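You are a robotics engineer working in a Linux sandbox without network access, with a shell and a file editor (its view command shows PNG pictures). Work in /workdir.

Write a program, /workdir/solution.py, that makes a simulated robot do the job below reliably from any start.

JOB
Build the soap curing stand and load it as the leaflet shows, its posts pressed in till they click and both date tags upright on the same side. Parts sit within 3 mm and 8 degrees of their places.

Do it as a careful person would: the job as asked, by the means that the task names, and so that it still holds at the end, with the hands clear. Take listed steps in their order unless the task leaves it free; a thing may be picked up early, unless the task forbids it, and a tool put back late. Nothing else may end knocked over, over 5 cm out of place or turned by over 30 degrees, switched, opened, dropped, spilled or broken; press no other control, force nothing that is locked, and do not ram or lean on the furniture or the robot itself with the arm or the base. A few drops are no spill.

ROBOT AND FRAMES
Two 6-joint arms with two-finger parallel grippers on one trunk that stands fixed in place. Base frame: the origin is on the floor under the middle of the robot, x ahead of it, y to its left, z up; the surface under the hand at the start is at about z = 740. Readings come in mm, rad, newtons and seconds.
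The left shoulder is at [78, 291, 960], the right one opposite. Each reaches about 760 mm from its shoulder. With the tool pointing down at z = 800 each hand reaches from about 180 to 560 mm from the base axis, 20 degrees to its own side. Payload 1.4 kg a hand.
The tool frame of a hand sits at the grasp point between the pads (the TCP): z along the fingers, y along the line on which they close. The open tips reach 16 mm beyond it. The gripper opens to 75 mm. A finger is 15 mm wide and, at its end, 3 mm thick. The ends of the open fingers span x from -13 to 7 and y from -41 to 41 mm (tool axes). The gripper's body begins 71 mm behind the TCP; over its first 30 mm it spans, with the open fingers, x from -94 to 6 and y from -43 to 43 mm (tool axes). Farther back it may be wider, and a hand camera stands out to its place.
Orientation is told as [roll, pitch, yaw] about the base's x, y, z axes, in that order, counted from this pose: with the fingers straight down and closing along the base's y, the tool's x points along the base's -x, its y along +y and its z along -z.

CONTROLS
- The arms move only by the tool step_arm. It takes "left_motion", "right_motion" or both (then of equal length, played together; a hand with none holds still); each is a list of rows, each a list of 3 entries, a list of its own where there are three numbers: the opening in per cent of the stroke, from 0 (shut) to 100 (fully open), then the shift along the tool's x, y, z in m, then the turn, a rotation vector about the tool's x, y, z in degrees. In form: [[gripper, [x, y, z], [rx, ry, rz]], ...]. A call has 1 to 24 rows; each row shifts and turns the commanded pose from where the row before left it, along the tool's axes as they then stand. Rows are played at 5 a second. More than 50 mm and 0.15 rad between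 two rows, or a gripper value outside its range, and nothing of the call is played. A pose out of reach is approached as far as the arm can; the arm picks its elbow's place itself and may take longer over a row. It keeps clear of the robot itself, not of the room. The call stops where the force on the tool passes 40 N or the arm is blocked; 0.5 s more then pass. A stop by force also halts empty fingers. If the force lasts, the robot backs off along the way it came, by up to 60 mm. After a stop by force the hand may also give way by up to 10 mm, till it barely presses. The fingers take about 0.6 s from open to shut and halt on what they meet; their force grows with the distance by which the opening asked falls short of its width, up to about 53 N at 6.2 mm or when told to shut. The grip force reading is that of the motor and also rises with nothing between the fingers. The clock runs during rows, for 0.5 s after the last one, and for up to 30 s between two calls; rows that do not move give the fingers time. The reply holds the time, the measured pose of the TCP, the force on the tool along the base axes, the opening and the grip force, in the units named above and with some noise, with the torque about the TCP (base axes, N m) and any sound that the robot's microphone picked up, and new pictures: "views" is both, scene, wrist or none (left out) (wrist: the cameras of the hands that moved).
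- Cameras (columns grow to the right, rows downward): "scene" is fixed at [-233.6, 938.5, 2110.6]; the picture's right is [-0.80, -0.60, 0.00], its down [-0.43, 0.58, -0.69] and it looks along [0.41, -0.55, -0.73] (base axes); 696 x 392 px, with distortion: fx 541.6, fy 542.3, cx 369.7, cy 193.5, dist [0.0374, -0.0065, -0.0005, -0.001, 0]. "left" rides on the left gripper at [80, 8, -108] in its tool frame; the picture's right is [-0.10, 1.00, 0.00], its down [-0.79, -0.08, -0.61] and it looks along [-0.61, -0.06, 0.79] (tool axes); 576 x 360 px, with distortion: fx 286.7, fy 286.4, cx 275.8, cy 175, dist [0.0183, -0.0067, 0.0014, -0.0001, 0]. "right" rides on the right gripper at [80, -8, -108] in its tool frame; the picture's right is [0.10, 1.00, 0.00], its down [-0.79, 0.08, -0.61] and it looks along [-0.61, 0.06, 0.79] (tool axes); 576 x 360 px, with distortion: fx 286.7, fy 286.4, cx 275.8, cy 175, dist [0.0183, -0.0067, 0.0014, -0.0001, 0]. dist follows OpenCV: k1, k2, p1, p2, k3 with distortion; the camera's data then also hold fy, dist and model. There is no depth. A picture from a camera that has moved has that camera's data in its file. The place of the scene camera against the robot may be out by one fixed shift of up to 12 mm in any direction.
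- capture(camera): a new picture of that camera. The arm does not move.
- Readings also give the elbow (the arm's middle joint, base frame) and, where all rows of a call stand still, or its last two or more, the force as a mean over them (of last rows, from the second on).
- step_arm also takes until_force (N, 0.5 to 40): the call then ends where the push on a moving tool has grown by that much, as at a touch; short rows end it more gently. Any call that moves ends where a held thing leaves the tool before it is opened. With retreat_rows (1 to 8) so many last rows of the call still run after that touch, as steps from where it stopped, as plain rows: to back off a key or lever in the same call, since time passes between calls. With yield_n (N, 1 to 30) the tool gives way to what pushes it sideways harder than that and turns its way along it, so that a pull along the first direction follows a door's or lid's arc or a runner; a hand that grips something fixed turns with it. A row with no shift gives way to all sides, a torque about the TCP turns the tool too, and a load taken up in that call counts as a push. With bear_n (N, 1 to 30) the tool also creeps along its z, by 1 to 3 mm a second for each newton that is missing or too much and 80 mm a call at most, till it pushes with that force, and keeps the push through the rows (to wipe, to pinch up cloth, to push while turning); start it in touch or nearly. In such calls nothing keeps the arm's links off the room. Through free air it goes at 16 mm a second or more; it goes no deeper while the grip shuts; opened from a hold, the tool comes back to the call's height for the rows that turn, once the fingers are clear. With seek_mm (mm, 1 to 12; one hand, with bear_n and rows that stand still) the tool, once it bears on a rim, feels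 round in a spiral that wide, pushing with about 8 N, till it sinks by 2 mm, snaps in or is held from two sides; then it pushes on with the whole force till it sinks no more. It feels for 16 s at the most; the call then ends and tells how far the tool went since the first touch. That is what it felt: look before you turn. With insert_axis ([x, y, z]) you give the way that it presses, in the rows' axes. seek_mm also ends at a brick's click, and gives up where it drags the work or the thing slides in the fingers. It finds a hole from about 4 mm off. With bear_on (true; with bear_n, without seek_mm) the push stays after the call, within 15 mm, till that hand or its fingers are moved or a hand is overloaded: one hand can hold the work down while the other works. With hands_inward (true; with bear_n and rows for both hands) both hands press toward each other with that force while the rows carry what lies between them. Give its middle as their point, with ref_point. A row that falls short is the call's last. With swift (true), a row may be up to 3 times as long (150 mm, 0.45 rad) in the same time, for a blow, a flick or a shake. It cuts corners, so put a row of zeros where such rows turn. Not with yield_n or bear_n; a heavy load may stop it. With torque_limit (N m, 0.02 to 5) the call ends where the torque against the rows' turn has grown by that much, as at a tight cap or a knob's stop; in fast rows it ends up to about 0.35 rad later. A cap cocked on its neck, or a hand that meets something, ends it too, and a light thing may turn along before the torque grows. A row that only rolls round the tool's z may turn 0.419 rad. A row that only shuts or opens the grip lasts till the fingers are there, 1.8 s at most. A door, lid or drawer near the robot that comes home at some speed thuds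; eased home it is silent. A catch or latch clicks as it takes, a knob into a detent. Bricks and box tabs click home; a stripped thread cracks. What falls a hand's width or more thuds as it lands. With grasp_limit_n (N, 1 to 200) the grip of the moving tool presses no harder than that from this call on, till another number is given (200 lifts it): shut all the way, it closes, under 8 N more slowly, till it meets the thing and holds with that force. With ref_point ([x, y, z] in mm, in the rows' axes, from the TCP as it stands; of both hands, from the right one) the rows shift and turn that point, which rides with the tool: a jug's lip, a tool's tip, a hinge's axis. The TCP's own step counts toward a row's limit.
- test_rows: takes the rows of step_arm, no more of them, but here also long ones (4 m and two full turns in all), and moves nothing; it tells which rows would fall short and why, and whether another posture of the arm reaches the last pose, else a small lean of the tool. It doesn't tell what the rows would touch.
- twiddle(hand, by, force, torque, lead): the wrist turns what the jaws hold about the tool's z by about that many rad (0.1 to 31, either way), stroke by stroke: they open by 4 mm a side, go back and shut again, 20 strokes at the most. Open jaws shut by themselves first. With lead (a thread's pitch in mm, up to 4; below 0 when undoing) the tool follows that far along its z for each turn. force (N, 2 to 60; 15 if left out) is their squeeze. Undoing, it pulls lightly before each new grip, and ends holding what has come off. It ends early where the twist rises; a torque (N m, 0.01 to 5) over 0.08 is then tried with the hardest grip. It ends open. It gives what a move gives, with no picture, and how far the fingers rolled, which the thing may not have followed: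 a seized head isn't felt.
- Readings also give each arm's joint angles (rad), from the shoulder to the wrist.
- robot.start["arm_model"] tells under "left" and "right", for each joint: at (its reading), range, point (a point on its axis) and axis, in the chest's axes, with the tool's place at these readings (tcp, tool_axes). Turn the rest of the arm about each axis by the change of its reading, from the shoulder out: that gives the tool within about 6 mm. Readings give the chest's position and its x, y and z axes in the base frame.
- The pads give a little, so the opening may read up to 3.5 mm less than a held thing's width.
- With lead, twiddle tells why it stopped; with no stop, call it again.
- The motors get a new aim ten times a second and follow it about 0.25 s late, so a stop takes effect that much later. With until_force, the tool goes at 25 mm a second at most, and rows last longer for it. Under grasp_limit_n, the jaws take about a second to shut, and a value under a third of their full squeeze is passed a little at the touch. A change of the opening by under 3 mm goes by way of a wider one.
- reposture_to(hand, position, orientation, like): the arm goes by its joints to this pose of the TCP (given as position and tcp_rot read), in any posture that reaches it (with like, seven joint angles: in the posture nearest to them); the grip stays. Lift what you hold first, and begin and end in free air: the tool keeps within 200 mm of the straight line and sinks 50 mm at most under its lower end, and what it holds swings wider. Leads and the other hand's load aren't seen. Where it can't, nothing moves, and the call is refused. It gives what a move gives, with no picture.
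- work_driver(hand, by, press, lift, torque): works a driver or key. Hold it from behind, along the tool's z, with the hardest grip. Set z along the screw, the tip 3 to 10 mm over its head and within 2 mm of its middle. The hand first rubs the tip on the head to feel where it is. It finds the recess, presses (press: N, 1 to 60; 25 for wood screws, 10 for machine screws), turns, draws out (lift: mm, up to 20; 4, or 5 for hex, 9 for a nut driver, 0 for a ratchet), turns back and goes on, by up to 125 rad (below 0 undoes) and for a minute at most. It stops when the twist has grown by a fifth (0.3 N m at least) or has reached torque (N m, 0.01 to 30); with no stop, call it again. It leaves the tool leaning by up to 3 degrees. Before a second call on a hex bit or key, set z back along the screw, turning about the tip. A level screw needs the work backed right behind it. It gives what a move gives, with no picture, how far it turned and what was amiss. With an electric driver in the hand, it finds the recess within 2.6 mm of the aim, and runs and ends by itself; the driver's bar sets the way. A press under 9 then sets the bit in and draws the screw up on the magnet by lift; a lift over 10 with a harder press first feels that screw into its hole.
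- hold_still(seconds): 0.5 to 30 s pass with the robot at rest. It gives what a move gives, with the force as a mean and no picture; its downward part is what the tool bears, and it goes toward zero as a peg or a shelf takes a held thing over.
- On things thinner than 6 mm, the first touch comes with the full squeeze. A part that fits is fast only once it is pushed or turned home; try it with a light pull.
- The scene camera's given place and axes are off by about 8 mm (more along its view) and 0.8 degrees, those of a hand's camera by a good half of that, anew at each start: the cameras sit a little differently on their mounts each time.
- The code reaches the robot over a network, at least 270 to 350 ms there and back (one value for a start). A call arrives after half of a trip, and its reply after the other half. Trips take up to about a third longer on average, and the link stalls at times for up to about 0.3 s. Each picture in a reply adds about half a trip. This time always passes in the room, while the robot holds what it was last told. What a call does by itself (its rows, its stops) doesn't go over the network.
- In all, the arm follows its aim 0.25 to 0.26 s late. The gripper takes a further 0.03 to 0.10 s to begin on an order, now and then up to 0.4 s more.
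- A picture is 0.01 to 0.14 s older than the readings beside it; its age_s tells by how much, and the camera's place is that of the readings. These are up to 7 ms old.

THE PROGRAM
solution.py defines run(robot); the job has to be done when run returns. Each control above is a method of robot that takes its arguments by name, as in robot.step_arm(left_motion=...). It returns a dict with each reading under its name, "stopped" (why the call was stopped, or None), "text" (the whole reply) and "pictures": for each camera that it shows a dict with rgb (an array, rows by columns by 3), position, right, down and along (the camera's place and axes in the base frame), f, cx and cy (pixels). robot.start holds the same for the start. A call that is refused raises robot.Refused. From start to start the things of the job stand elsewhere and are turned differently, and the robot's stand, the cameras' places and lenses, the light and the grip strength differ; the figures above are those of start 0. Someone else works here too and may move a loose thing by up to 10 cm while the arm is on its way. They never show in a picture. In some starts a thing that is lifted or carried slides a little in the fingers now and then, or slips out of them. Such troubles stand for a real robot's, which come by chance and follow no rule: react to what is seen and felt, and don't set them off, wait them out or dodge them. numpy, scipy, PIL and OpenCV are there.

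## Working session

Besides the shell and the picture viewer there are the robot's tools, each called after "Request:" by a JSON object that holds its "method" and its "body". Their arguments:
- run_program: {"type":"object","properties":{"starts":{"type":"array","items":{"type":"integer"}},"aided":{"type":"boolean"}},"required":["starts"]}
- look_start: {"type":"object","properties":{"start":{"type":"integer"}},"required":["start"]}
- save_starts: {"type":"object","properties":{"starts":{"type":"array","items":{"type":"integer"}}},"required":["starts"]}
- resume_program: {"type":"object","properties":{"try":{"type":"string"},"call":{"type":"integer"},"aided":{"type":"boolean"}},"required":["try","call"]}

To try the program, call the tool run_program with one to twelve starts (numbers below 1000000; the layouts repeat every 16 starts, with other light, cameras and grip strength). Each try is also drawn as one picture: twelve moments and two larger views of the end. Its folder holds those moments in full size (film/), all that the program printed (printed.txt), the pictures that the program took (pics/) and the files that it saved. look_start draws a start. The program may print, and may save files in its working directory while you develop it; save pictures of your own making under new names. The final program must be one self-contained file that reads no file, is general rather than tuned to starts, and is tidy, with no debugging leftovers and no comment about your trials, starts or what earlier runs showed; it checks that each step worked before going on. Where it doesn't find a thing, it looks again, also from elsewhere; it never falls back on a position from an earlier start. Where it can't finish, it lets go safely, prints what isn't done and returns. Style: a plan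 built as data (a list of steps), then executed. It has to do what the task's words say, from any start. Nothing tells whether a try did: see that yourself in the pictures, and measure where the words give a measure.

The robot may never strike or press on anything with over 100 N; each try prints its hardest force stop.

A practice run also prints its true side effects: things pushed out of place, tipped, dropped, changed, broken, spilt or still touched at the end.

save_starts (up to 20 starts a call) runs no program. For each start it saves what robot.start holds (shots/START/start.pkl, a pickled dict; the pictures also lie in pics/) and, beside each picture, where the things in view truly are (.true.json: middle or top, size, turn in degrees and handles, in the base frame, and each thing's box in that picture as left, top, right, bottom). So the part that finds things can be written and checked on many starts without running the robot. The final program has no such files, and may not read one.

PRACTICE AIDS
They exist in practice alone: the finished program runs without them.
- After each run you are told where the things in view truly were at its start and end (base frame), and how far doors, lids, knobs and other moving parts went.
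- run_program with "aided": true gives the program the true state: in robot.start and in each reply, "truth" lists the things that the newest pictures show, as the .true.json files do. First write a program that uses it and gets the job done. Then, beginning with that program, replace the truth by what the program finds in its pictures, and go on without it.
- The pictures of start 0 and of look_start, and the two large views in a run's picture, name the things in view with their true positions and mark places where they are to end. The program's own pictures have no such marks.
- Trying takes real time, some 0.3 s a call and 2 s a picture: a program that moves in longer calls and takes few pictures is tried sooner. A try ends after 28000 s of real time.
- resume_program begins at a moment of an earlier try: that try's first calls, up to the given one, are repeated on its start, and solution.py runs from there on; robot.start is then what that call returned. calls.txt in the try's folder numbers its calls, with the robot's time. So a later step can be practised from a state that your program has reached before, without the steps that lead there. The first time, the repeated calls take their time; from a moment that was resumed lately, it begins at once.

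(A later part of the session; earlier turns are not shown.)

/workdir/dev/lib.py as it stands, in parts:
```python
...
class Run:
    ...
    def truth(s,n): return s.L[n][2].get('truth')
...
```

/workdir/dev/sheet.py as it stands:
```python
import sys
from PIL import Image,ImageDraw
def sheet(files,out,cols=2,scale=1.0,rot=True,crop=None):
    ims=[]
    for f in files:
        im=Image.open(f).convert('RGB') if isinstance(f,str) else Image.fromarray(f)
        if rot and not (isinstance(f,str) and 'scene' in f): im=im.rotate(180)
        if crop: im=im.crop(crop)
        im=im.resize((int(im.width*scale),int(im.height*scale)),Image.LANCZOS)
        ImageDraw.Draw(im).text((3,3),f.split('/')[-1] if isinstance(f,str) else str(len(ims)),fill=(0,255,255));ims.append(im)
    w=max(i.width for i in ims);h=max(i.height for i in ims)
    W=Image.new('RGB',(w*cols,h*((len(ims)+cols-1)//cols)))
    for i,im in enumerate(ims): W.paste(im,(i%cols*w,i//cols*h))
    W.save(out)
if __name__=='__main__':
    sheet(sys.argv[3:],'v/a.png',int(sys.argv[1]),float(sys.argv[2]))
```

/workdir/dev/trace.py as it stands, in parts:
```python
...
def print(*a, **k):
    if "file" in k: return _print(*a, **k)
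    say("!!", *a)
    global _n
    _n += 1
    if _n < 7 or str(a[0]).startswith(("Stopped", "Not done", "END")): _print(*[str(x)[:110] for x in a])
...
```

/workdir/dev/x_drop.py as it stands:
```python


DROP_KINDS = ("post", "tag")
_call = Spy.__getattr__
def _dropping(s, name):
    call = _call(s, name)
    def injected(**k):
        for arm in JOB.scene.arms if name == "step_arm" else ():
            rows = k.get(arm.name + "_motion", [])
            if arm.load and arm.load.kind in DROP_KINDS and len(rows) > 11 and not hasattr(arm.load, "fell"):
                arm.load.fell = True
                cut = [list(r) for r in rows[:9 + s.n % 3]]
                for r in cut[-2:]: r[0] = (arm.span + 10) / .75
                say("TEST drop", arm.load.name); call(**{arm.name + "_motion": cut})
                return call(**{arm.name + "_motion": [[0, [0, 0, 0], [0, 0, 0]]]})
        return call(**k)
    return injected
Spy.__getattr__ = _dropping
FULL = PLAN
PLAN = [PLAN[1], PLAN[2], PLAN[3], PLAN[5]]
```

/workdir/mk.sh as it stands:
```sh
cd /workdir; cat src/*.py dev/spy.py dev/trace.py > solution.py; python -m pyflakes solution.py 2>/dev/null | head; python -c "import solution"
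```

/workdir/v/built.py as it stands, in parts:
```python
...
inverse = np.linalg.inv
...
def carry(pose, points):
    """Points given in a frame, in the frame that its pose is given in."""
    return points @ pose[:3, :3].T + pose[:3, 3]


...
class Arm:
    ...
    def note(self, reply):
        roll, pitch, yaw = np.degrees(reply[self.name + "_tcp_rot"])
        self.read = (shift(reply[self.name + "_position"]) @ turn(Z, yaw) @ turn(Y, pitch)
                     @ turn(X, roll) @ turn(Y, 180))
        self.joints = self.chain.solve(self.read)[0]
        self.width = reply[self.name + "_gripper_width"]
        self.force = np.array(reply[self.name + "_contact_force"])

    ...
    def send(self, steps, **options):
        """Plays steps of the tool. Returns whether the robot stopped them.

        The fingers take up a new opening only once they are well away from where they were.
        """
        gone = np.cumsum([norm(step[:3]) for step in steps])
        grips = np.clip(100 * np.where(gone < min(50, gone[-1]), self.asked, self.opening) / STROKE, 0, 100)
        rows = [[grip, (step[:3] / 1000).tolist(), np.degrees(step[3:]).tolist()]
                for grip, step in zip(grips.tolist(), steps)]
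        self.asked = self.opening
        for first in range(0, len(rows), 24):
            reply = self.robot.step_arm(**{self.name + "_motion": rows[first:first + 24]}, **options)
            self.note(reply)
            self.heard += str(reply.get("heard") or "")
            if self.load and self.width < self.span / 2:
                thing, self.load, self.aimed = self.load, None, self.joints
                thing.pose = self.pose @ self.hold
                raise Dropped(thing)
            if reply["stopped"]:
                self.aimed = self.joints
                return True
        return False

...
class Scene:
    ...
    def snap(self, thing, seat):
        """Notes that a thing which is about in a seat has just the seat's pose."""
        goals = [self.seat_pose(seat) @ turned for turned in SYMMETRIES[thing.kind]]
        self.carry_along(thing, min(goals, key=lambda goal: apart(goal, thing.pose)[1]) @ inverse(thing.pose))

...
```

Request:
{"method": "run_program", "body": {"starts": [53,58,49,52], "aided": true}}

```text
start 53: the program ran to its end; ended at 528 s after 183 calls; force stops 0; side effects: none; picture: runs/026_start53/film.png
truly, at the start (base frame, mm): curing stand base middle [536.0, -122.0, 761.0], turned -90.0 degrees; upper deck middle [396.0, -122.0, 775.0], turned -90.0 degrees; fresh charcoal soap middle [418.0, -448.0, 771.0], turned 70.0 degrees; fresh clay soap middle [535.0, 167.0, 771.0], turned 97.0 degrees; fresh charcoal soap middle [436.0, -357.0, 771.0], turned -90.0 degrees; fresh clay soap middle [474.0, 300.0, 771.0], turned 85.0 degrees; fresh charcoal soap middle [415.0, 174.0, 771.0], turned -73.0 degrees; fresh clay soap middle [463.0, -532.0, 771.0], turned -64.0 degrees; fresh rose soap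 middle [493.0, 233.0, 771.0], turned 72.0 degrees; fresh honey soap middle [300.0, -526.0, 765.0], turned 174.0 degrees; fresh rose soap middle [434.0, 394.0, 765.0], turned 86.0 degrees; fresh honey soap middle [563.0, -441.0, 771.0], turned 97.0 degrees; fresh rose soap middle [630.0, 329.0, 751.0], turned 5.0 degrees; fresh honey soap middle [553.0, -524.0, 771.0], turned 62.0 degrees; blue date tag middle [348.0, -472.0, 766.0], turned -90.0 degrees; orange date tag middle [348.0, -382.0, 766.0], turned -90.0 degrees
truly, at the end (base frame, mm): curing stand base middle [533.0, -122.0, 761.0], turned -90.0 degrees; upper deck middle [393.0, -120.0, 775.0], turned -90.0 degrees; fresh charcoal soap middle [533.0, -86.0, 789.0], turned 90.0 degrees; fresh clay soap middle [534.0, 167.0, 771.0], turned 97.0 degrees; fresh charcoal soap middle [431.0, -356.0, 771.0], turned -90.0 degrees; fresh clay soap middle [474.0, 301.0, 771.0], turned 84.0 degrees; fresh charcoal soap middle [414.0, 175.0, 771.0], turned -74.0 degrees; fresh clay soap middle [533.0, -158.0, 789.0], turned -90.0 degrees; fresh rose soap middle [492.0, 234.0, 771.0], turned 72.0 degrees; fresh honey soap middle [297.0, -526.0, 765.0], turned 178.0 degrees; fresh rose soap middle [434.0, 394.0, 765.0], turned 86.0 degrees; fresh honey soap middle [557.0, -441.0, 771.0], turned 97.0 degrees; fresh rose soap middle [630.0, 329.0, 751.0], turned 5.0 degrees; fresh honey soap middle [547.0, -524.0, 771.0], turned 62.0 degrees; blue date tag middle [496.0, -121.0, 784.0], turned -90.0 degrees; orange date tag middle [343.0, -380.0, 766.0], turned -90.0 degrees
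Trying again: the blue tag slipped out of the fingers
Trying again: the blue tag is not seen in its place
END calls 183 cpu 221 troubles 2 seated 3

start 58: the program ran to its end; ended at 326 s after 140 calls; force stops 0; side effects: none; picture: runs/026_start58/film.png
truly, at the start (base frame, mm): curing stand base middle [586.0, -22.0, 761.0], turned -90.0 degrees; upper deck middle [446.0, -22.0, 775.0], turned -90.0 degrees; fresh charcoal soap middle [513.0, -320.0, 771.0], turned 2.0 degrees; fresh clay soap middle [548.0, 345.0, 771.0], turned -1.0 degrees; fresh charcoal soap middle [552.0, -418.0, 771.0], turned -85.0 degrees; fresh clay soap middle [475.0, 343.0, 771.0], turned 139.0 degrees; fresh charcoal soap middle [613.0, 373.0, 771.0], turned 94.0 degrees; fresh clay soap middle [443.0, -287.0, 771.0], turned 174.0 degrees; fresh rose soap middle [472.0, 437.0, 768.0], turned 14.0 degrees; fresh honey soap middle [734.0, -312.0, 765.0], turned 68.0 degrees; fresh rose soap middle [625.0, 214.0, 771.0], turned -46.0 degrees; fresh honey soap middle [456.0, -517.0, 765.0], turned 43.0 degrees; fresh rose soap middle [486.0, 213.0, 771.0], turned -90.0 degrees; fresh honey soap middle [661.0, -427.0, 765.0], turned -7.0 degrees; blue date tag middle [398.0, -372.0, 766.0], turned -90.0 degrees; orange date tag middle [398.0, -282.0, 766.0], turned -90.0 degrees
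truly, at the end (base frame, mm): curing stand base middle [586.0, -22.0, 761.0], turned -90.0 degrees; upper deck middle [446.0, -22.0, 775.0], turned -90.0 degrees; fresh charcoal soap middle [513.0, -320.0, 771.0], turned 2.0 degrees; fresh clay soap middle [548.0, 345.0, 771.0], turned -1.0 degrees; fresh charcoal soap middle [552.0, -418.0, 771.0], turned -85.0 degrees; fresh clay soap middle [475.0, 343.0, 771.0], turned 139.0 degrees; fresh charcoal soap middle [586.0, 13.0, 789.0], turned 90.0 degrees; fresh clay soap middle [587.0, -58.0, 789.0], turned 90.0 degrees; fresh rose soap middle [472.0, 437.0, 768.0], turned 14.0 degrees; fresh honey soap middle [734.0, -312.0, 765.0], turned 68.0 degrees; fresh rose soap middle [625.0, 214.0, 771.0], turned -46.0 degrees; fresh honey soap middle [456.0, -517.0, 765.0], turned 43.0 degrees; fresh rose soap middle [486.0, 213.0, 771.0], turned -90.0 degrees; fresh honey soap middle [661.0, -427.0, 765.0], turned -7.0 degrees; blue date tag middle [550.0, -22.0, 784.0], turned -90.0 degrees; orange date tag middle [398.0, -282.0, 766.0], turned -90.0 degrees
Trying again: the blue tag slipped out of the fingers
END calls 140 cpu 54 troubles 1 seated 3

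start 49: the program ran to its end; ended at 316 s after 142 calls; force stops 0; side effects: none; picture: runs/026_start49/film.png
truly, at the start (base frame, mm): curing stand base middle [586.0, -22.0, 761.0], turned -90.0 degrees; upper deck middle [446.0, -22.0, 775.0], turned -90.0 degrees; fresh charcoal soap middle [562.0, -520.0, 765.0], turned 25.0 degrees; fresh clay soap middle [568.0, 389.0, 771.0], turned -37.0 degrees; fresh charcoal soap middle [737.0, -332.0, 765.0], turned 165.0 degrees; fresh clay soap middle [537.0, 275.0, 771.0], turned -13.0 degrees; fresh charcoal soap middle [351.0, 231.0, 765.0], turned 1.0 degrees; fresh clay soap middle [621.0, -433.0, 771.0], turned 0.0 degrees; fresh rose soap middle [614.0, 304.0, 771.0], turned -98.0 degrees; fresh honey soap middle [544.0, -393.0, 771.0], turned 152.0 degrees; fresh rose soap middle [465.0, 470.0, 765.0], turned -64.0 degrees; fresh honey soap middle [433.0, -431.0, 771.0], turned -76.0 degrees; fresh rose soap middle [455.0, 217.0, 771.0], turned -23.0 degrees; fresh honey soap middle [613.0, -253.0, 771.0], turned -161.0 degrees; blue date tag middle [398.0, -372.0, 766.0], turned -90.0 degrees; orange date tag middle [398.0, -282.0, 766.0], turned -90.0 degrees
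truly, at the end (base frame, mm): curing stand base middle [586.0, -22.0, 761.0], turned -90.0 degrees; upper deck middle [446.0, -22.0, 775.0], turned -90.0 degrees; fresh charcoal soap middle [562.0, -520.0, 765.0], turned 25.0 degrees; fresh clay soap middle [568.0, 389.0, 771.0], turned -37.0 degrees; fresh charcoal soap middle [737.0, -332.0, 765.0], turned 165.0 degrees; fresh clay soap middle [587.0, -59.0, 789.0], turned -89.0 degrees; fresh charcoal soap middle [587.0, 15.0, 789.0], turned -90.0 degrees; fresh clay soap middle [621.0, -433.0, 771.0], turned 0.0 degrees; fresh rose soap middle [614.0, 304.0, 771.0], turned -98.0 degrees; fresh honey soap middle [544.0, -393.0, 771.0], turned 152.0 degrees; fresh rose soap middle [465.0, 470.0, 765.0], turned -64.0 degrees; fresh honey soap middle [433.0, -431.0, 771.0], turned -76.0 degrees; fresh rose soap middle [455.0, 217.0, 771.0], turned -23.0 degrees; fresh honey soap middle [613.0, -253.0, 771.0], turned -161.0 degrees; blue date tag middle [549.0, -23.0, 784.0], turned -90.0 degrees; orange date tag middle [398.0, -282.0, 766.0], turned -90.0 degrees
Trying again: the blue tag slipped out of the fingers
END calls 142 cpu 56 troubles 1 seated 3

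start 52: the program ran to its end; ended at 301 s after 143 calls; force stops 0; side effects: none; picture: runs/026_start52/film.png
truly, at the start (base frame, mm): curing stand base middle [586.0, -122.0, 761.0], turned -90.0 degrees; upper deck middle [446.0, -122.0, 775.0], turned -90.0 degrees; fresh charcoal soap middle [408.0, -569.0, 765.0], turned -90.0 degrees; fresh clay soap middle [534.0, 156.0, 771.0], turned -60.0 degrees; fresh charcoal soap middle [486.0, -357.0, 771.0], turned -90.0 degrees; fresh clay soap middle [465.0, 393.0, 765.0], turned 15.0 degrees; fresh charcoal soap middle [718.0, 162.0, 765.0], turned 14.0 degrees; fresh clay soap middle [469.0, -411.0, 771.0], turned -123.0 degrees; fresh rose soap middle [588.0, 332.0, 769.0], turned 3.0 degrees; fresh honey soap middle [555.0, -510.0, 771.0], turned 176.0 degrees; fresh rose soap middle [616.0, 135.0, 771.0], turned 29.0 degrees; fresh honey soap middle [635.0, -477.0, 771.0], turned -42.0 degrees; fresh rose soap middle [540.0, 348.0, 765.0], turned -31.0 degrees; fresh honey soap middle [634.0, -404.0, 771.0], turned -98.0 degrees; blue date tag middle [398.0, -472.0, 766.0], turned -90.0 degrees; orange date tag middle [398.0, -382.0, 766.0], turned -90.0 degrees
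truly, at the end (base frame, mm): curing stand base middle [586.0, -122.0, 761.0], turned -90.0 degrees; upper deck middle [446.0, -122.0, 775.0], turned -90.0 degrees; fresh charcoal soap middle [408.0, -569.0, 765.0], turned -90.0 degrees; fresh clay soap middle [534.0, 156.0, 771.0], turned -60.0 degrees; fresh charcoal soap middle [586.0, -86.0, 789.0], turned -92.0 degrees; fresh clay soap middle [465.0, 393.0, 765.0], turned 15.0 degrees; fresh charcoal soap middle [718.0, 162.0, 765.0], turned 14.0 degrees; fresh clay soap middle [587.0, -159.0, 789.0], turned -90.0 degrees; fresh rose soap middle [588.0, 332.0, 769.0], turned 3.0 degrees; fresh honey soap middle [555.0, -510.0, 771.0], turned 176.0 degrees; fresh rose soap middle [616.0, 135.0, 771.0], turned 29.0 degrees; fresh honey soap middle [635.0, -477.0, 771.0], turned -42.0 degrees; fresh rose soap middle [540.0, 348.0, 765.0], turned -31.0 degrees; fresh honey soap middle [634.0, -404.0, 771.0], turned -98.0 degrees; blue date tag middle [550.0, -122.0, 784.0], turned -91.0 degrees; orange date tag middle [398.0, -382.0, 766.0], turned -90.0 degrees
Trying again: the blue tag slipped out of the fingers
END calls 143 cpu 41 troubles 1 seated 3
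```

```bash
cd /workdir; awk '/TEST drop/{f=1} f' runs/026_start53/log.txt | grep -v "picture" | cut -c1-150 | sed -n '8,62p'
```

```text
   #93 t213/178/27 r n12  [ 321.9 -315.5  903.3] F [ 2.8 -0.6  0.7] w 0.1 0.1  
  STOCK [('honey ', 4), ('honey ', 5), ('honey ', 2), ('charco', 5), ('orange', 6), ('blue t', 'L')]
  FOUND [('blue tag', [411.0, -417.0, 746.0], [-1.0, -0.0, -0.03], False)] lost []
MOVE blue tag [ 411.3 -416.5  746.3] right w40 lean 15>14 askew 0 cost 21.7 STAGE [ 417.8 -420.2  747.5]
   #95 t246/236/60 r n11  [ 408.3 -404.8  819.1] F [-0.1 -0.5  2.8] w 55.4 0.0  
  confirm blue tag [ 0.5  1.1  0.7  0.1 -0.2  0.3] share 0.94 n66
   #97 t250/239/61 r n11 until=18 [ 410.9 -407.5  765. ] F [0.2 0.3 0.2] w 55.4 0.2  
   #98 t251/239/61 r n1  [ 410.8 -408.3  761.9] F [-0.8  0.   1.2] w 55.4 0.0  
   #99 t252/240/61 r n2  [ 410.9 -408.2  759.8] F [-0.1 -0.4  4.1] w 55.6 0.0  
   #100 t253/241/61 r n2  [ 411.  -407.7  759.3] F [-2.7  1.2  9.6] w 55.4 0.1  
   #101 t255/243/61 r n1 grasp=40 [ 414.4 -406.6  758.2] F [-3.7  1.2  8.1] w 38.9 34.4  
   #102 t257/245/61 r n4  [ 412.6 -406.8  780.3] F [ 0.1  0.2 -1.8] w 38.9 34.0  
   #103 t263/249/61 r n23  [ 419.2 -413.6  787.5] F [-0.2  0.1  0.4] w 38.9 34.2  
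  load [-0.8  0.7  0.3  0.  -0.5 -0.7] share 0.83 n78 rel [-1.6 -1.1 28.5 -0.6 -0.2 -0.9]
   #105 t265/252/61 r n7  [ 417.9 -413.1  763.6] F [0.9 0.1 0.8] w 38.9 34.5  
  sunk to 3 [-2.3 -0.6  5.  -0.6 -0.3 -0.8]
   #106 t267/252/61 r n2  [ 418.1 -413.1  758.5] F [0.3 0.6 0.9] w 38.9 34.3  
  sunk to -3 [-2.  -0.6 -0.1 -0.6 -0.3 -0.8]
   #107 t268/254/61 r n1  [ 418.3 -414.7  758.3] F [-3.1  0.9  3.2] w 47.6 0.1  
   #108 t270/255/61 r n5  [ 414.4 -412.3  791.2] F [-0.2  0.8 -1.8] w 47.6 0.0  
  confirm blue tag [-0.2  1.1  0.4 -0.  -0.1 -1.3] share 0.97 n66
MOVE blue tag [ 415.7 -419.7  747.9] right w40 lean 15>14 askew 0 cost 14.0 STAGE [ 477.8 -420.2  747.5]
   #110 t305/323/114 r n19  [ 414.2 -403.9  822.1] F [-0.5 -1.   0.4] w 62.0 0.0  
  confirm blue tag [-0.4 -1.5 -0.1 -0.4  0.3 -0. ] share 0.97 n66
   #112 t309/325/114 r n12 until=18 [ 410.  -411.5  766.4] F [-2.7  1.1  1.3] w 62.0 0.0  
   #113 t310/326/114 r n1  [ 411.5 -412.4  764.5] F [ 1.5 -0.2  0.5] w 62.0 0.0  
   #114 t311/326/114 r n2  [ 411.4 -413.   762.4] F [-1.1  1.6  0.9] w 62.0 0.0  
   #115 t312/327/114 r n2  [ 411.1 -413.   760.4] F [-2.7  0.9  5. ] w 62.0 0.1  
   #116 t313/328/114 r n2  [ 411.  -412.7  759.9] F [-4.1  0.8 10.8] w 62.0 0.1  
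   #117 t315/330/114 r n1 grasp=40 [ 411.5 -413.5  759.9] F [ 1.3 -0.6 12.8] w 38.9 37.3  
   #118 t317/332/114 r n4  [ 411.2 -413.5  778.2] F [ 0.8  0.2 -2. ] w 38.9 36.6  
   #119 t323/335/114 r n24  [ 431.8 -408.4  889.9] F [-1.5 -0.3 -0.8] w 38.9 37.5  
   #120 t326/337/114 r n12  [ 480.3 -409.8  790.4] F [ 1.9 -1.   0.6] w 38.9 37.1  
  load [ 0.3  0.8  0.4  0.  -0.2  0.5] share 0.86 n78 rel [-0.3 -0.2 29.7 -0.6 -0.2  0.1]
   #122 t329/340/114 r n7  [ 479.8 -409.5  767.4] F [-2.4  0.3  0.8] w 38.9 37.2  
  sunk to 3 [ 0.1 -0.   7.5 -0.6 -0.3  0.4]
   #123 t330/341/114 r n2  [ 479.4 -409.5  762.3] F [0.3 0.2 0.8] w 38.9 36.1  
  sunk to -3 [-0.2 -0.1  2.5 -0.6 -0.4  0.4]
   #124 t331/341/114 r n1  [ 479.9 -409.8  762.9] F [-1.8  0.3 -0.5] w 38.9 36.9  
  sunk to 0 [ 0.3 -0.4  3.1 -0.6 -0.4  0.4]
   #125 t332/342/114 r n1  [ 481.  -409.5  763.7] F [-3.4  0.8  0.1] w 47.9 0.1  
   #126 t334/343/114 r n5  [ 478.9 -413.2  796.3] F [ 0.1  0.4 -2. ] w 47.9 0.1  
  confirm blue tag [-0.7 -1.5  0.6  0.2 -0.   1. ] share 0.96 n66
MOVE blue tag [ 477.4 -422.1  748.1] right w40 lean -38>56 askew 0 cost 6.7 SEAT [ 498.9 -122.3  784. ]
   #128 t370/386/144 r n24  [ 384.6 -386.7  961.7] F [ 1.2 -0.9  1.1] w 62.0 0.1  
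   #129 t373/388/144 r n11  [ 468.2 -433.7  820.4] F [-2.6  1.2  1.8] w 62.0 0.1  
  MISLAY blue tag [ 477.4 -422.1  748.1]
!! Trying again: the blue tag is not seen in its place
   #131 t377/390/144 r n13  [ 456.1 -332.2  936.6] F [-0.9  0.3 -1.2] w 0.0 13.9  
   #133 t381/392/144 r n11  [ 393.6 -391.8  935.4] F [ 1.9 -0.6 -0.7] w 0.0 14.0  
   #135 t385/394/144 r n11  [ 418.9 -469.7  937.3] F [1.6 0.7 0.1] w 0.0 13.4  
  STOCK [('honey ', 1), ('honey ', 2), ('honey ', 1), ('charco', 1), ('orange', 1), ('blue t', 'L')]
  FOUND [('blue tag', [519.0, -354.0, 747.0], [-1.0, 0.02, 0.0], False)] lost []
MOVE blue tag [ 519.  -354.3  747. ] right w40 lean 15>14 askew 0 cost 14.1 STAGE [ 477.8 -420.2  747.5]
   #137 t418/453/191 r n13  [ 512.9 -346.2  818. ] F [ 0.4 -0.5  1.4] w 62.0 0.0  
```

```bash
cd /workdir; grep -B22 -A8 "TEST drop" runs/026_start53/log.txt | cut -c1-190; cd dev; python - <<'EOF'
from lib import *
R=Run('026_start53');last=None
for n in range(1,len(R.L)):
    t=R.truth(n) if R.L[n][0]=='capture' else None
    b=[u for u in t or [] if 'base' in u['name'] or 'orange' in u['name']]
    if b: print(n,[(u['name'][:4],u['centre']) for u in b]) if n>50 and n<100 else 0
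EOF
```

```text
   #73 t173/149/25 r n2  [535.8 -95.6 794.4] F [-1.5 -0.1  5.3] w 21.3 35.0  
  sunk to -3 [-0.3 -0.9 -0.4 -0.2  0.3 -0.1]
   #74 picture right
  load [ 0.8 -0.  -0.4 -0.1 -0.2  0.2] share 0.83 n72 rel [ 0.7 -1.2 -1.  -0.3  0.   0. ]
  tray [ 1.9  0.6 -0.9  0.1  0.1 -0.1]
  HOME charcoal soap 0.4 
   #75 t175/151/26 r n1  [537.4 -95.4 793.1] F [-0.4 -0.5  1. ] w 29.6 0.0  
   #76 t177/152/26 r n5  [532.  -95.5 822.5] F [ 0.2 -0.2 -0.7] w 29.6 0.1  
   #77 picture right
  tray [1.2 2.8 1.1 0.2 0.  0.1]
   #78 t180/154/26 r n7  [464.8 -98.3 941.6] F [-2.2 -1.8 -0.9] w 0.0 44.5  
   #79 picture right
   #80 t184/157/26 r n14  [ 471.  -176.5  939.8] F [3.5 0.9 1.6] w 0.0 44.5  
   #81 picture right
  STOCK [('base', 0), ('deck', 1), ('clay s', 'S'), ('charco', 'S')]
MOVE blue tag [ 349.3 -475.5  764.4] right w3 lean 13>10 askew 0 cost 1.4 SEAT [ 499.7 -122.3  784. ]
   #82 t190/161/27 r n19  [ 349.6 -443.   836.3] F [ 3.  -1.2 -0.5] w 12.8 0.0  
   #83 picture right
  confirm blue tag [ 0.  -1.3  0.2 -0.  -1.2  1.3] share 0.70 n59
   #84 t194/163/27 r n12 until=18 [ 345.3 -452.4  779.9] F [0.5 0.5 1.5] w 12.8 0.1  
   #85 t195/165/27 r n1 grasp=40 [ 346.9 -452.5  780. ] F [ 1.  -0.3  3. ] w 2.3 38.7  
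   #86 t197/167/27 r n4  [ 346.2 -453.8  804.5] F [ 1.5 -1.  -1.2] w 2.3 36.2  
TEST drop blue tag
   #87 t200/170/27 r n11  [ 404.2 -395.   894.2] F [-2.2  0.9 -1.3] w 12.3 0.1  thud
   #88 t201/171/27 r n1  [ 404.4 -395.3  894.7] F [-1.2  0.6  0.1] w 0.1 0.0  
!! Trying again: the blue tag slipped out of the fingers
  MISLAY blue tag [ 409.7 -407.9  876.1]
   #89 t204/172/27 r n10  [ 410.2 -359.1  954.6] F [-0.5 -0.3 -1.3] w 0.1 0.0  
   #90 picture right
   #91 t209/175/27 r n17  [ 371.3 -407.9  957.2] F [ 2.9 -2.   0.6] w 0.1 0.1  
   #92 picture right
51 [('curi', [536.0, -122.0, 761.0]), ('oran', [348.0, -382.0, 766.0])]
57 [('curi', [536.0, -122.0, 761.0]), ('oran', [348.0, -382.0, 766.0])]
60 [('curi', [536.0, -122.0, 761.0]), ('oran', [348.0, -382.0, 766.0])]
63 [('curi', [536.0, -122.0, 761.0]), ('oran', [348.0, -382.0, 766.0])]
69 [('curi', [536.0, -122.0, 761.0]), ('oran', [348.0, -382.0, 766.0])]
74 [('curi', [536.0, -122.0, 761.0]), ('oran', [348.0, -382.0, 766.0])]
77 [('curi', [536.0, -122.0, 761.0]), ('oran', [348.0, -382.0, 766.0])]
79 [('curi', [536.0, -122.0, 761.0]), ('oran', [348.0, -382.0, 766.0])]
81 [('curi', [536.0, -122.0, 761.0]), ('oran', [348.0, -382.0, 766.0])]
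83 [('curi', [536.0, -122.0, 761.0]), ('oran', [348.0, -382.0, 766.0])]
90 [('curi', [533.0, -122.0, 761.0]), ('oran', [343.0, -380.0, 766.0])]
92 [('curi', [533.0, -122.0, 761.0]), ('oran', [343.0, -380.0, 766.0])]
94 [('curi', [533.0, -122.0, 761.0]), ('oran', [343.0, -380.0, 766.0])]
96 [('curi', [533.0, -122.0, 761.0]), ('oran', [343.0, -380.0, 766.0])]
```

```bash
cd /workdir/dev; cat > p4.py <<'EOF'
from ld import *
import re
for d in sys.argv[1:]:
    R=Run(d);txt=open(R.d+'/log.txt').read().split('\n')
    for i,l in enumerate(txt):
        if l.startswith('MOVE') and ' w3 ' in l:
            ns=[int(re.search(r'#(\d+)',x).group(1)) for x in txt[i:i+12] if 'grasp=' in x]
            if not ns: continue
            n=ns[0];a=R.A['right' if 'right' in l else 'left']
            T=R.snap(n+2,'load')[0] if 0 else R.snap(n,'confirm')[0];t=[t for t in T if t.name in l][0]
            conf=[x for x in txt[i:i+12] if 'confirm' in x][0]
            out=[]
            for m in (n-1,n,n+1):
                if R.L[m][0]!='step_arm': continue
                a.note(R.L[m][2]);out.append((carry(inverse(t.pose),carry(a.pose,10*Z)).round(1).tolist(),round(a.width,1),a.force.round().tolist()))
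            print(d,t.name,conf[conf.index('['):],out)
EOF
timeout 500 python p4.py 026_start53 025_start53 026_start58 026_start49 026_start52 023_start23 023_start24 023_start28 023_start29 022_start16 022_start21
```

```text
026_start53 blue tag [ 0.  -1.3  0.2 -0.  -1.2  1.3] share 0.70 n59 [([1.1, -3.3, 11.1], 12.8, [0.0, 0.0, 2.0]), ([-0.5, -3.1, 11.3], 2.3, [1.0, -0.0, 3.0]), ([-0.4, -0.7, 35.5], 2.3, [2.0, -1.0, -1.0])]
025_start53 blue tag [ 0.8 -1.9  0.4  0.1  0.1  0.1] share 0.89 n66 [([-2.5, -3.1, 12.1], 25.0, [0.0, 1.0, 2.0]), ([-1.8, -2.8, 11.7], 2.4, [-3.0, 2.0, 1.0]), ([-2.4, -2.8, 36.0], 2.4, [1.0, 0.0, -1.0])]
026_start58 blue tag [ 1.3 -2.2  0.5 -0.   0.7 -0.7] share 0.83 n66 [([-1.6, 2.8, 11.9], 24.9, [-1.0, 0.0, 2.0]), ([-1.3, 4.0, 11.0], 2.0, [-1.0, 1.0, 1.0]), ([-1.0, 3.8, 34.8], 2.1, [0.0, -0.0, -2.0])]
026_start49 blue tag [ 1.4 -1.3  0.5 -0.1  0.5 -0.3] share 0.87 n66 [([-0.7, 1.9, 11.8], 24.8, [-1.0, 0.0, 1.0]), ([-2.5, 2.4, 10.9], 2.3, [-1.0, -0.0, 0.0]), ([-1.1, 1.4, 34.1], 2.3, [0.0, -1.0, -2.0])]
026_start52 blue tag [ 1.4 -2.4  0.4 -0.   0.3  0.1] share 0.79 n66 [([-1.9, 4.1, 12.2], 24.8, [-2.0, 2.0, 1.0]), ([-1.6, 4.5, 11.5], 2.0, [-1.0, -0.0, -0.0]), ([-1.4, 4.1, 36.2], 2.3, [0.0, 1.0, -2.0])]
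023_start23 blue tag [ 1.1 -1.   0.3 -0.   0.3  0.1] share 0.79 n66 [([-2.2, -4.1, 10.1], 24.8, [1.0, -1.0, 1.0]), ([-1.9, -3.7, 8.9], 2.5, [-0.0, -0.0, 0.0]), ([-1.2, -3.4, 33.6], 2.5, [1.0, -0.0, -1.0])]
023_start23 orange tag [ 1.4 -1.2  0.3  0.1 -0.1 -0.3] share 0.67 n66 [([-1.3, -3.0, 11.4], 25.1, [-3.0, 0.0, 0.0]), ([-2.9, -2.9, 11.3], 2.1, [1.0, 0.0, -1.0]), ([-1.5, -2.4, 35.6], 2.1, [1.0, 0.0, -2.0])]
023_start24 blue tag [ 1.4 -2.9  0.5 -0.   0.2  0.1] share 0.91 n66 [([-2.6, 4.1, 13.5], 25.0, [-0.0, 0.0, 0.0]), ([-2.8, 3.5, 13.4], 2.4, [-0.0, 0.0, 2.0]), ([-3.6, 4.7, 37.1], 2.4, [-0.0, -1.0, -1.0])]
023_start24 orange tag [ 2.2 -1.3  0.1 -0.  -0.1  0.2] share 0.67 n66 [([2.6, -2.4, 9.9], 25.0, [-1.0, 1.0, 2.0]), ([3.6, -3.3, 8.8], 2.2, [2.0, -0.0, 1.0]), ([1.2, -2.6, 33.2], 2.2, [0.0, 0.0, -3.0])]
023_start28 blue tag [ 0.6 -2.4  0.4  0.   0.7 -0. ] share 0.83 n66 [([-1.7, -1.4, 12.6], 25.2, [-1.0, -1.0, 2.0]), ([-1.3, -1.3, 12.1], 1.9, [1.0, -1.0, 1.0]), ([-1.5, -0.3, 35.4], 1.9, [2.0, 0.0, -2.0])]
023_start28 orange tag [ 1.1 -3.1  0.4  0.   0.1 -0.5] share 0.77 n66 [([0.4, 2.6, 11.2], 24.8, [-0.0, 1.0, 2.0]), ([2.4, 1.9, 11.0], 1.9, [2.0, -2.0, 2.0]), ([1.0, 3.5, 35.1], 1.9, [0.0, 1.0, -2.0])]
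023_start29 blue tag [ 1.9 -0.4  0.1  0.   0.4 -0. ] share 0.80 n66 [([2.6, 5.5, 9.6], 24.6, [-0.0, 1.0, 0.0]), ([2.9, 4.9, 9.5], 2.3, [-2.0, 0.0, 0.0]), ([3.2, 5.2, 33.1], 2.3, [0.0, -1.0, -2.0])]
023_start29 orange tag [ 2.3 -1.5  0.1 -0.   0.1 -0.5] share 0.76 n66 [([2.1, 1.9, 11.7], 25.1, [-1.0, -1.0, 1.0]), ([3.7, 1.7, 11.2], 2.1, [3.0, 1.0, 0.0]), ([3.2, 2.3, 36.2], 2.1, [0.0, 0.0, -1.0])]
022_start16 blue tag [ 2.2 -1.8  0.4  0.   0.7 -0.2] share 0.86 n66 [([-0.9, -5.0, 9.4], 24.6, [-2.0, 1.0, 1.0]), ([-2.6, -3.0, 9.2], 2.2, [-1.0, 2.0, -0.0]), ([-2.4, -4.6, 34.0], 2.2, [1.0, -1.0, -2.0])]
022_start16 orange tag [ 2.1 -0.8  0.1 -0.   0.9  0.2] share 0.69 n66 [([3.5, -4.1, 10.7], 25.0, [-0.0, -1.0, 3.0]), ([3.8, -5.2, 10.4], 1.9, [1.0, -0.0, 0.0]), ([3.3, -6.2, 34.9], 2.0, [2.0, 0.0, -2.0])]
022_start21 blue tag [ 0.6 -2.   0.3  0.   0.3  0.1] share 0.80 n66 [([-0.5, 3.1, 11.2], 25.1, [-1.0, 1.0, 2.0]), ([0.8, 2.3, 11.1], 1.9, [2.0, -1.0, 0.0]), ([2.0, 2.7, 34.9], 2.2, [0.0, 0.0, -2.0])]
022_start21 orange tag [ 0.8 -2.5  0.4  0.   0.1 -0.2] share 0.68 n66 [([-0.4, 1.5, 9.8], 25.1, [-0.0, 1.0, 2.0]), ([1.9, 1.5, 9.4], 2.5, [-2.0, 0.0, 3.0]), ([-0.8, 3.6, 33.4], 2.5, [-0.0, -0.0, -1.0])]
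```

```bash
cd /workdir; cat > dev/x_post.py <<'EOF'
DROP_KINDS = ("post",)
PLAN = [FULL[2]]
EOF
sed -i 's/cut = \[list(r) for r in rows\[:9 + s.n % 3\]\]/cut = [list(r) for r in rows[:min(len(rows), 9 + 3 * (s.n % 5))]]/' dev/x_drop.py; sh mk.sh; cat dev/x_drop.py dev/x_post.py >> solution.py
```

```text
(no output)
```

Request:
{"method": "run_program", "body": {"starts": [50,51,57,59], "aided": true}}

```text
start 50: the program ran to its end; ended at 1751 s after 635 calls; force stops 0; side effects: none; picture: runs/027_start50/film.png
truly, at the start (base frame, mm): curing stand base middle [536.0, -222.0, 761.0], turned -90.0 degrees; upper deck middle [396.0, -222.0, 775.0], turned -90.0 degrees; fresh charcoal soap middle [481.0, -523.0, 771.0], turned 3.0 degrees; fresh clay soap middle [641.0, 50.0, 751.0], turned 160.0 degrees; fresh charcoal soap middle [683.0, -514.0, 765.0], turned -9.0 degrees; fresh clay soap middle [320.0, -74.0, 771.0], turned -176.0 degrees; fresh charcoal soap middle [497.0, 140.0, 771.0], turned -147.0 degrees; fresh clay soap middle [628.0, -638.0, 751.0], turned -116.0 degrees; fresh rose soap middle [623.0, 177.0, 751.0], turned -70.0 degrees; fresh honey soap middle [324.0, -671.0, 769.0], turned 16.0 degrees; fresh rose soap middle [435.0, 14.0, 771.0], turned 149.0 degrees; fresh honey soap middle [477.0, -691.0, 765.0], turned -67.0 degrees; fresh rose soap middle [556.0, 278.0, 765.0], turned 120.0 degrees; fresh honey soap middle [483.0, -449.0, 771.0], turned 61.0 degrees; blue date tag middle [348.0, -572.0, 766.0], turned -90.0 degrees; orange date tag middle [348.0, -482.0, 766.0], turned -90.0 degrees
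truly, at the end (base frame, mm): curing stand base middle [535.0, -241.0, 761.0], turned -88.0 degrees; upper deck middle [396.0, -223.0, 775.0], turned -90.0 degrees; fresh charcoal soap middle [481.0, -524.0, 771.0], turned 3.0 degrees; fresh clay soap middle [641.0, 50.0, 751.0], turned 160.0 degrees; fresh charcoal soap middle [683.0, -514.0, 765.0], turned -9.0 degrees; fresh clay soap middle [320.0, -75.0, 771.0], turned -176.0 degrees; fresh charcoal soap middle [497.0, 139.0, 771.0], turned -146.0 degrees; fresh clay soap middle [628.0, -638.0, 751.0], turned 39.0 degrees; fresh rose soap middle [623.0, 177.0, 751.0], turned 17.0 degrees; fresh honey soap middle [324.0, -672.0, 769.0], turned 16.0 degrees; fresh rose soap middle [436.0, 13.0, 771.0], turned 149.0 degrees; fresh honey soap middle [477.0, -691.0, 765.0], turned -67.0 degrees; fresh rose soap middle [556.0, 278.0, 765.0], turned 120.0 degrees; fresh honey soap middle [483.0, -450.0, 771.0], turned 61.0 degrees; blue date tag middle [348.0, -573.0, 766.0], turned -90.0 degrees; orange date tag middle [348.0, -483.0, 766.0], turned -90.0 degrees
Trying again: the post slipped out of the fingers
Trying again: the post slipped out of the fingers
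Trying again: the post slipped out of the fingers
Trying again: the post slipped out of the fingers
Trying again: the post is not seen in its place
Trying again: the post gives no click
Stopped: too many tries have failed
Not done: press the four posts in till they click
END calls 635 cpu 434 troubles 26 seated 2

start 51: the program ran to its end; ended at 1997 s after 738 calls; force stops 0; side effects: cr post2 on the floor; picture: runs/027_start51/film.png
truly, at the start (base frame, mm): curing stand base middle [552.0, -77.0, 761.0], turned 89.0 degrees; upper deck middle [420.0, -119.0, 775.0], turned -92.0 degrees; fresh charcoal soap middle [377.0, -385.0, 771.0], turned -3.0 degrees; fresh clay soap middle [552.0, 233.0, 771.0], turned 72.0 degrees; fresh charcoal soap middle [567.0, -501.0, 771.0], turned 104.0 degrees; fresh clay soap middle [436.0, 225.0, 771.0], turned -90.0 degrees; fresh charcoal soap middle [411.0, 379.0, 769.0], turned 40.0 degrees; fresh clay soap middle [296.0, -281.0, 765.0], turned -178.0 degrees; fresh rose soap middle [432.0, 161.0, 771.0], turned 22.0 degrees; fresh honey soap middle [397.0, -475.0, 771.0], turned 80.0 degrees; fresh rose soap middle [463.0, 292.0, 771.0], turned -33.0 degrees; fresh honey soap middle [463.0, -403.0, 771.0], turned 28.0 degrees; fresh rose soap middle [575.0, 433.0, 765.0], turned -141.0 degrees; fresh honey soap middle [616.0, -321.0, 769.0], turned -69.0 degrees; blue date tag middle [348.0, -422.0, 766.0], turned -90.0 degrees; orange date tag middle [348.0, -332.0, 766.0], turned -90.0 degrees
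truly, at the end (base frame, mm): curing stand base middle [552.0, -77.0, 761.0], turned 89.0 degrees; upper deck middle [420.0, -119.0, 775.0], turned -92.0 degrees; fresh charcoal soap middle [377.0, -385.0, 771.0], turned -3.0 degrees; fresh clay soap middle [552.0, 233.0, 771.0], turned 72.0 degrees; fresh charcoal soap middle [567.0, -501.0, 771.0], turned 104.0 degrees; fresh clay soap middle [436.0, 225.0, 771.0], turned -90.0 degrees; fresh charcoal soap middle [411.0, 379.0, 769.0], turned 40.0 degrees; fresh clay soap middle [296.0, -281.0, 765.0], turned -178.0 degrees; fresh rose soap middle [432.0, 161.0, 771.0], turned 22.0 degrees; fresh honey soap middle [397.0, -475.0, 771.0], turned 80.0 degrees; fresh rose soap middle [463.0, 292.0, 771.0], turned -33.0 degrees; fresh honey soap middle [463.0, -403.0, 771.0], turned 28.0 degrees; fresh rose soap middle [575.0, 433.0, 765.0], turned -141.0 degrees; fresh honey soap middle [616.0, -321.0, 769.0], turned -69.0 degrees; blue date tag middle [348.0, -422.0, 766.0], turned -90.0 degrees; orange date tag middle [348.0, -332.0, 766.0], turned -90.0 degrees
Trying again: the post slipped out of the fingers
Trying again: the post slipped out of the fingers
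Trying again: the post slipped out of the fingers
Trying again: the post is not seen in its place
Trying again: the post is not seen in its place
Trying again: the post is not seen in its place
Stopped: too many tries have failed
Not done: press the four posts in till they click
END calls 738 cpu 399 troubles 18 seated 3

start 57: the program ran to its end; ended at 1118 s after 480 calls; force stops 0; side effects: none; picture: runs/027_start57/film.png
truly, at the start (base frame, mm): curing stand base middle [586.0, -72.0, 761.0], turned -90.0 degrees; upper deck middle [436.0, -94.0, 775.0], turned 95.0 degrees; fresh charcoal soap middle [503.0, -311.0, 771.0], turned -87.0 degrees; fresh clay soap middle [530.0, 352.0, 771.0], turned 7.0 degrees; fresh charcoal soap middle [400.0, -538.0, 751.0], turned -80.0 degrees; fresh clay soap middle [592.0, 152.0, 771.0], turned 86.0 degrees; fresh charcoal soap middle [668.0, 338.0, 769.0], turned -58.0 degrees; fresh clay soap middle [687.0, -484.0, 751.0], turned 9.0 degrees; fresh rose soap middle [434.0, 450.0, 765.0], turned -72.0 degrees; fresh honey soap middle [527.0, -370.0, 771.0], turned -120.0 degrees; fresh rose soap middle [603.0, 241.0, 771.0], turned -17.0 degrees; fresh honey soap middle [497.0, -511.0, 770.0], turned 28.0 degrees; fresh rose soap middle [482.0, 200.0, 771.0], turned 132.0 degrees; fresh honey soap middle [662.0, -369.0, 769.0], turned 107.0 degrees; blue date tag middle [398.0, -422.0, 766.0], turned -90.0 degrees; orange date tag middle [398.0, -332.0, 766.0], turned -90.0 degrees
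truly, at the end (base frame, mm): curing stand base middle [581.0, -74.0, 761.0], turned -88.0 degrees; upper deck middle [436.0, -94.0, 775.0], turned 95.0 degrees; fresh charcoal soap middle [503.0, -311.0, 771.0], turned -87.0 degrees; fresh clay soap middle [530.0, 352.0, 771.0], turned 7.0 degrees; fresh charcoal soap middle [400.0, -538.0, 751.0], turned -80.0 degrees; fresh clay soap middle [592.0, 152.0, 771.0], turned 86.0 degrees; fresh charcoal soap middle [668.0, 338.0, 769.0], turned -58.0 degrees; fresh clay soap middle [687.0, -484.0, 751.0], turned 9.0 degrees; fresh rose soap middle [434.0, 450.0, 765.0], turned -72.0 degrees; fresh honey soap middle [527.0, -370.0, 771.0], turned -120.0 degrees; fresh rose soap middle [603.0, 241.0, 771.0], turned -17.0 degrees; fresh honey soap middle [497.0, -512.0, 770.0], turned 28.0 degrees; fresh rose soap middle [617.0, 438.0, 765.0], turned 106.0 degrees; fresh honey soap middle [662.0, -370.0, 769.0], turned 107.0 degrees; blue date tag middle [398.0, -422.0, 766.0], turned -90.0 degrees; orange date tag middle [398.0, -332.0, 766.0], turned -90.0 degrees
Trying again: the post slipped out of the fingers
Trying again: the post is not seen in its place
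Trying again: the post slipped out of the fingers
Trying again: the post slipped out of the fingers
Trying again: the post slipped out of the fingers
Trying again: the post gives no click
Stopped: too many tries have failed
Not done: press the four posts in till they click
END calls 480 cpu 242 troubles 26 seated 3

start 59: the program ran to its end; ended at 1379 s after 497 calls; force stops 0; side effects: none; picture: runs/027_start59/film.png
truly, at the start (base frame, mm): curing stand base middle [486.0, -22.0, 761.0], turned -90.0 degrees; upper deck middle [346.0, -22.0, 775.0], turned -90.0 degrees; fresh charcoal soap middle [278.0, -474.0, 769.0], turned 146.0 degrees; fresh clay soap middle [485.0, 207.0, 771.0], turned 133.0 degrees; fresh charcoal soap middle [533.0, -264.0, 771.0], turned 112.0 degrees; fresh clay soap middle [371.0, 333.0, 771.0], turned 104.0 degrees; fresh charcoal soap middle [421.0, 424.0, 765.0], turned -92.0 degrees; fresh clay soap middle [354.0, -443.0, 771.0], turned 28.0 degrees; fresh rose soap middle [514.0, 348.0, 771.0], turned -43.0 degrees; fresh honey soap middle [617.0, -463.0, 765.0], turned 30.0 degrees; fresh rose soap middle [526.0, 427.0, 769.0], turned 127.0 degrees; fresh honey soap middle [372.0, -332.0, 771.0], turned 170.0 degrees; fresh rose soap middle [314.0, 486.0, 765.0], turned 134.0 degrees; fresh honey soap middle [457.0, -361.0, 771.0], turned -40.0 degrees; blue date tag middle [298.0, -372.0, 766.0], turned -90.0 degrees; orange date tag middle [298.0, -282.0, 766.0], turned -90.0 degrees
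truly, at the end (base frame, mm): curing stand base middle [486.0, -22.0, 761.0], turned -90.0 degrees; upper deck middle [327.0, -20.0, 775.0], turned -87.0 degrees; fresh charcoal soap middle [278.0, -474.0, 769.0], turned 146.0 degrees; fresh clay soap middle [486.0, 207.0, 771.0], turned 134.0 degrees; fresh charcoal soap middle [533.0, -264.0, 771.0], turned 112.0 degrees; fresh clay soap middle [371.0, 333.0, 771.0], turned 104.0 degrees; fresh charcoal soap middle [421.0, 424.0, 765.0], turned -92.0 degrees; fresh clay soap middle [354.0, -443.0, 771.0], turned 28.0 degrees; fresh rose soap middle [514.0, 348.0, 771.0], turned -43.0 degrees; fresh honey soap middle [617.0, -463.0, 765.0], turned 30.0 degrees; fresh rose soap middle [526.0, 427.0, 769.0], turned 127.0 degrees; fresh honey soap middle [372.0, -332.0, 771.0], turned 170.0 degrees; fresh honey soap middle [457.0, -361.0, 771.0], turned -40.0 degrees; blue date tag middle [298.0, -372.0, 766.0], turned -90.0 degrees; orange date tag middle [298.0, -282.0, 766.0], turned -90.0 degrees; corner post middle [452.0, 140.0, 806.0], turned -16.0 degrees
Trying again: the post slipped out of the fingers
Trying again: the post slipped out of the fingers
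Trying again: the post slipped out of the fingers
Trying again: the post was not gripped well
Trying again: the post was not gripped well
Trying again: the post is not seen in its place
END calls 497 cpu 316 troubles 8 seated 4
```

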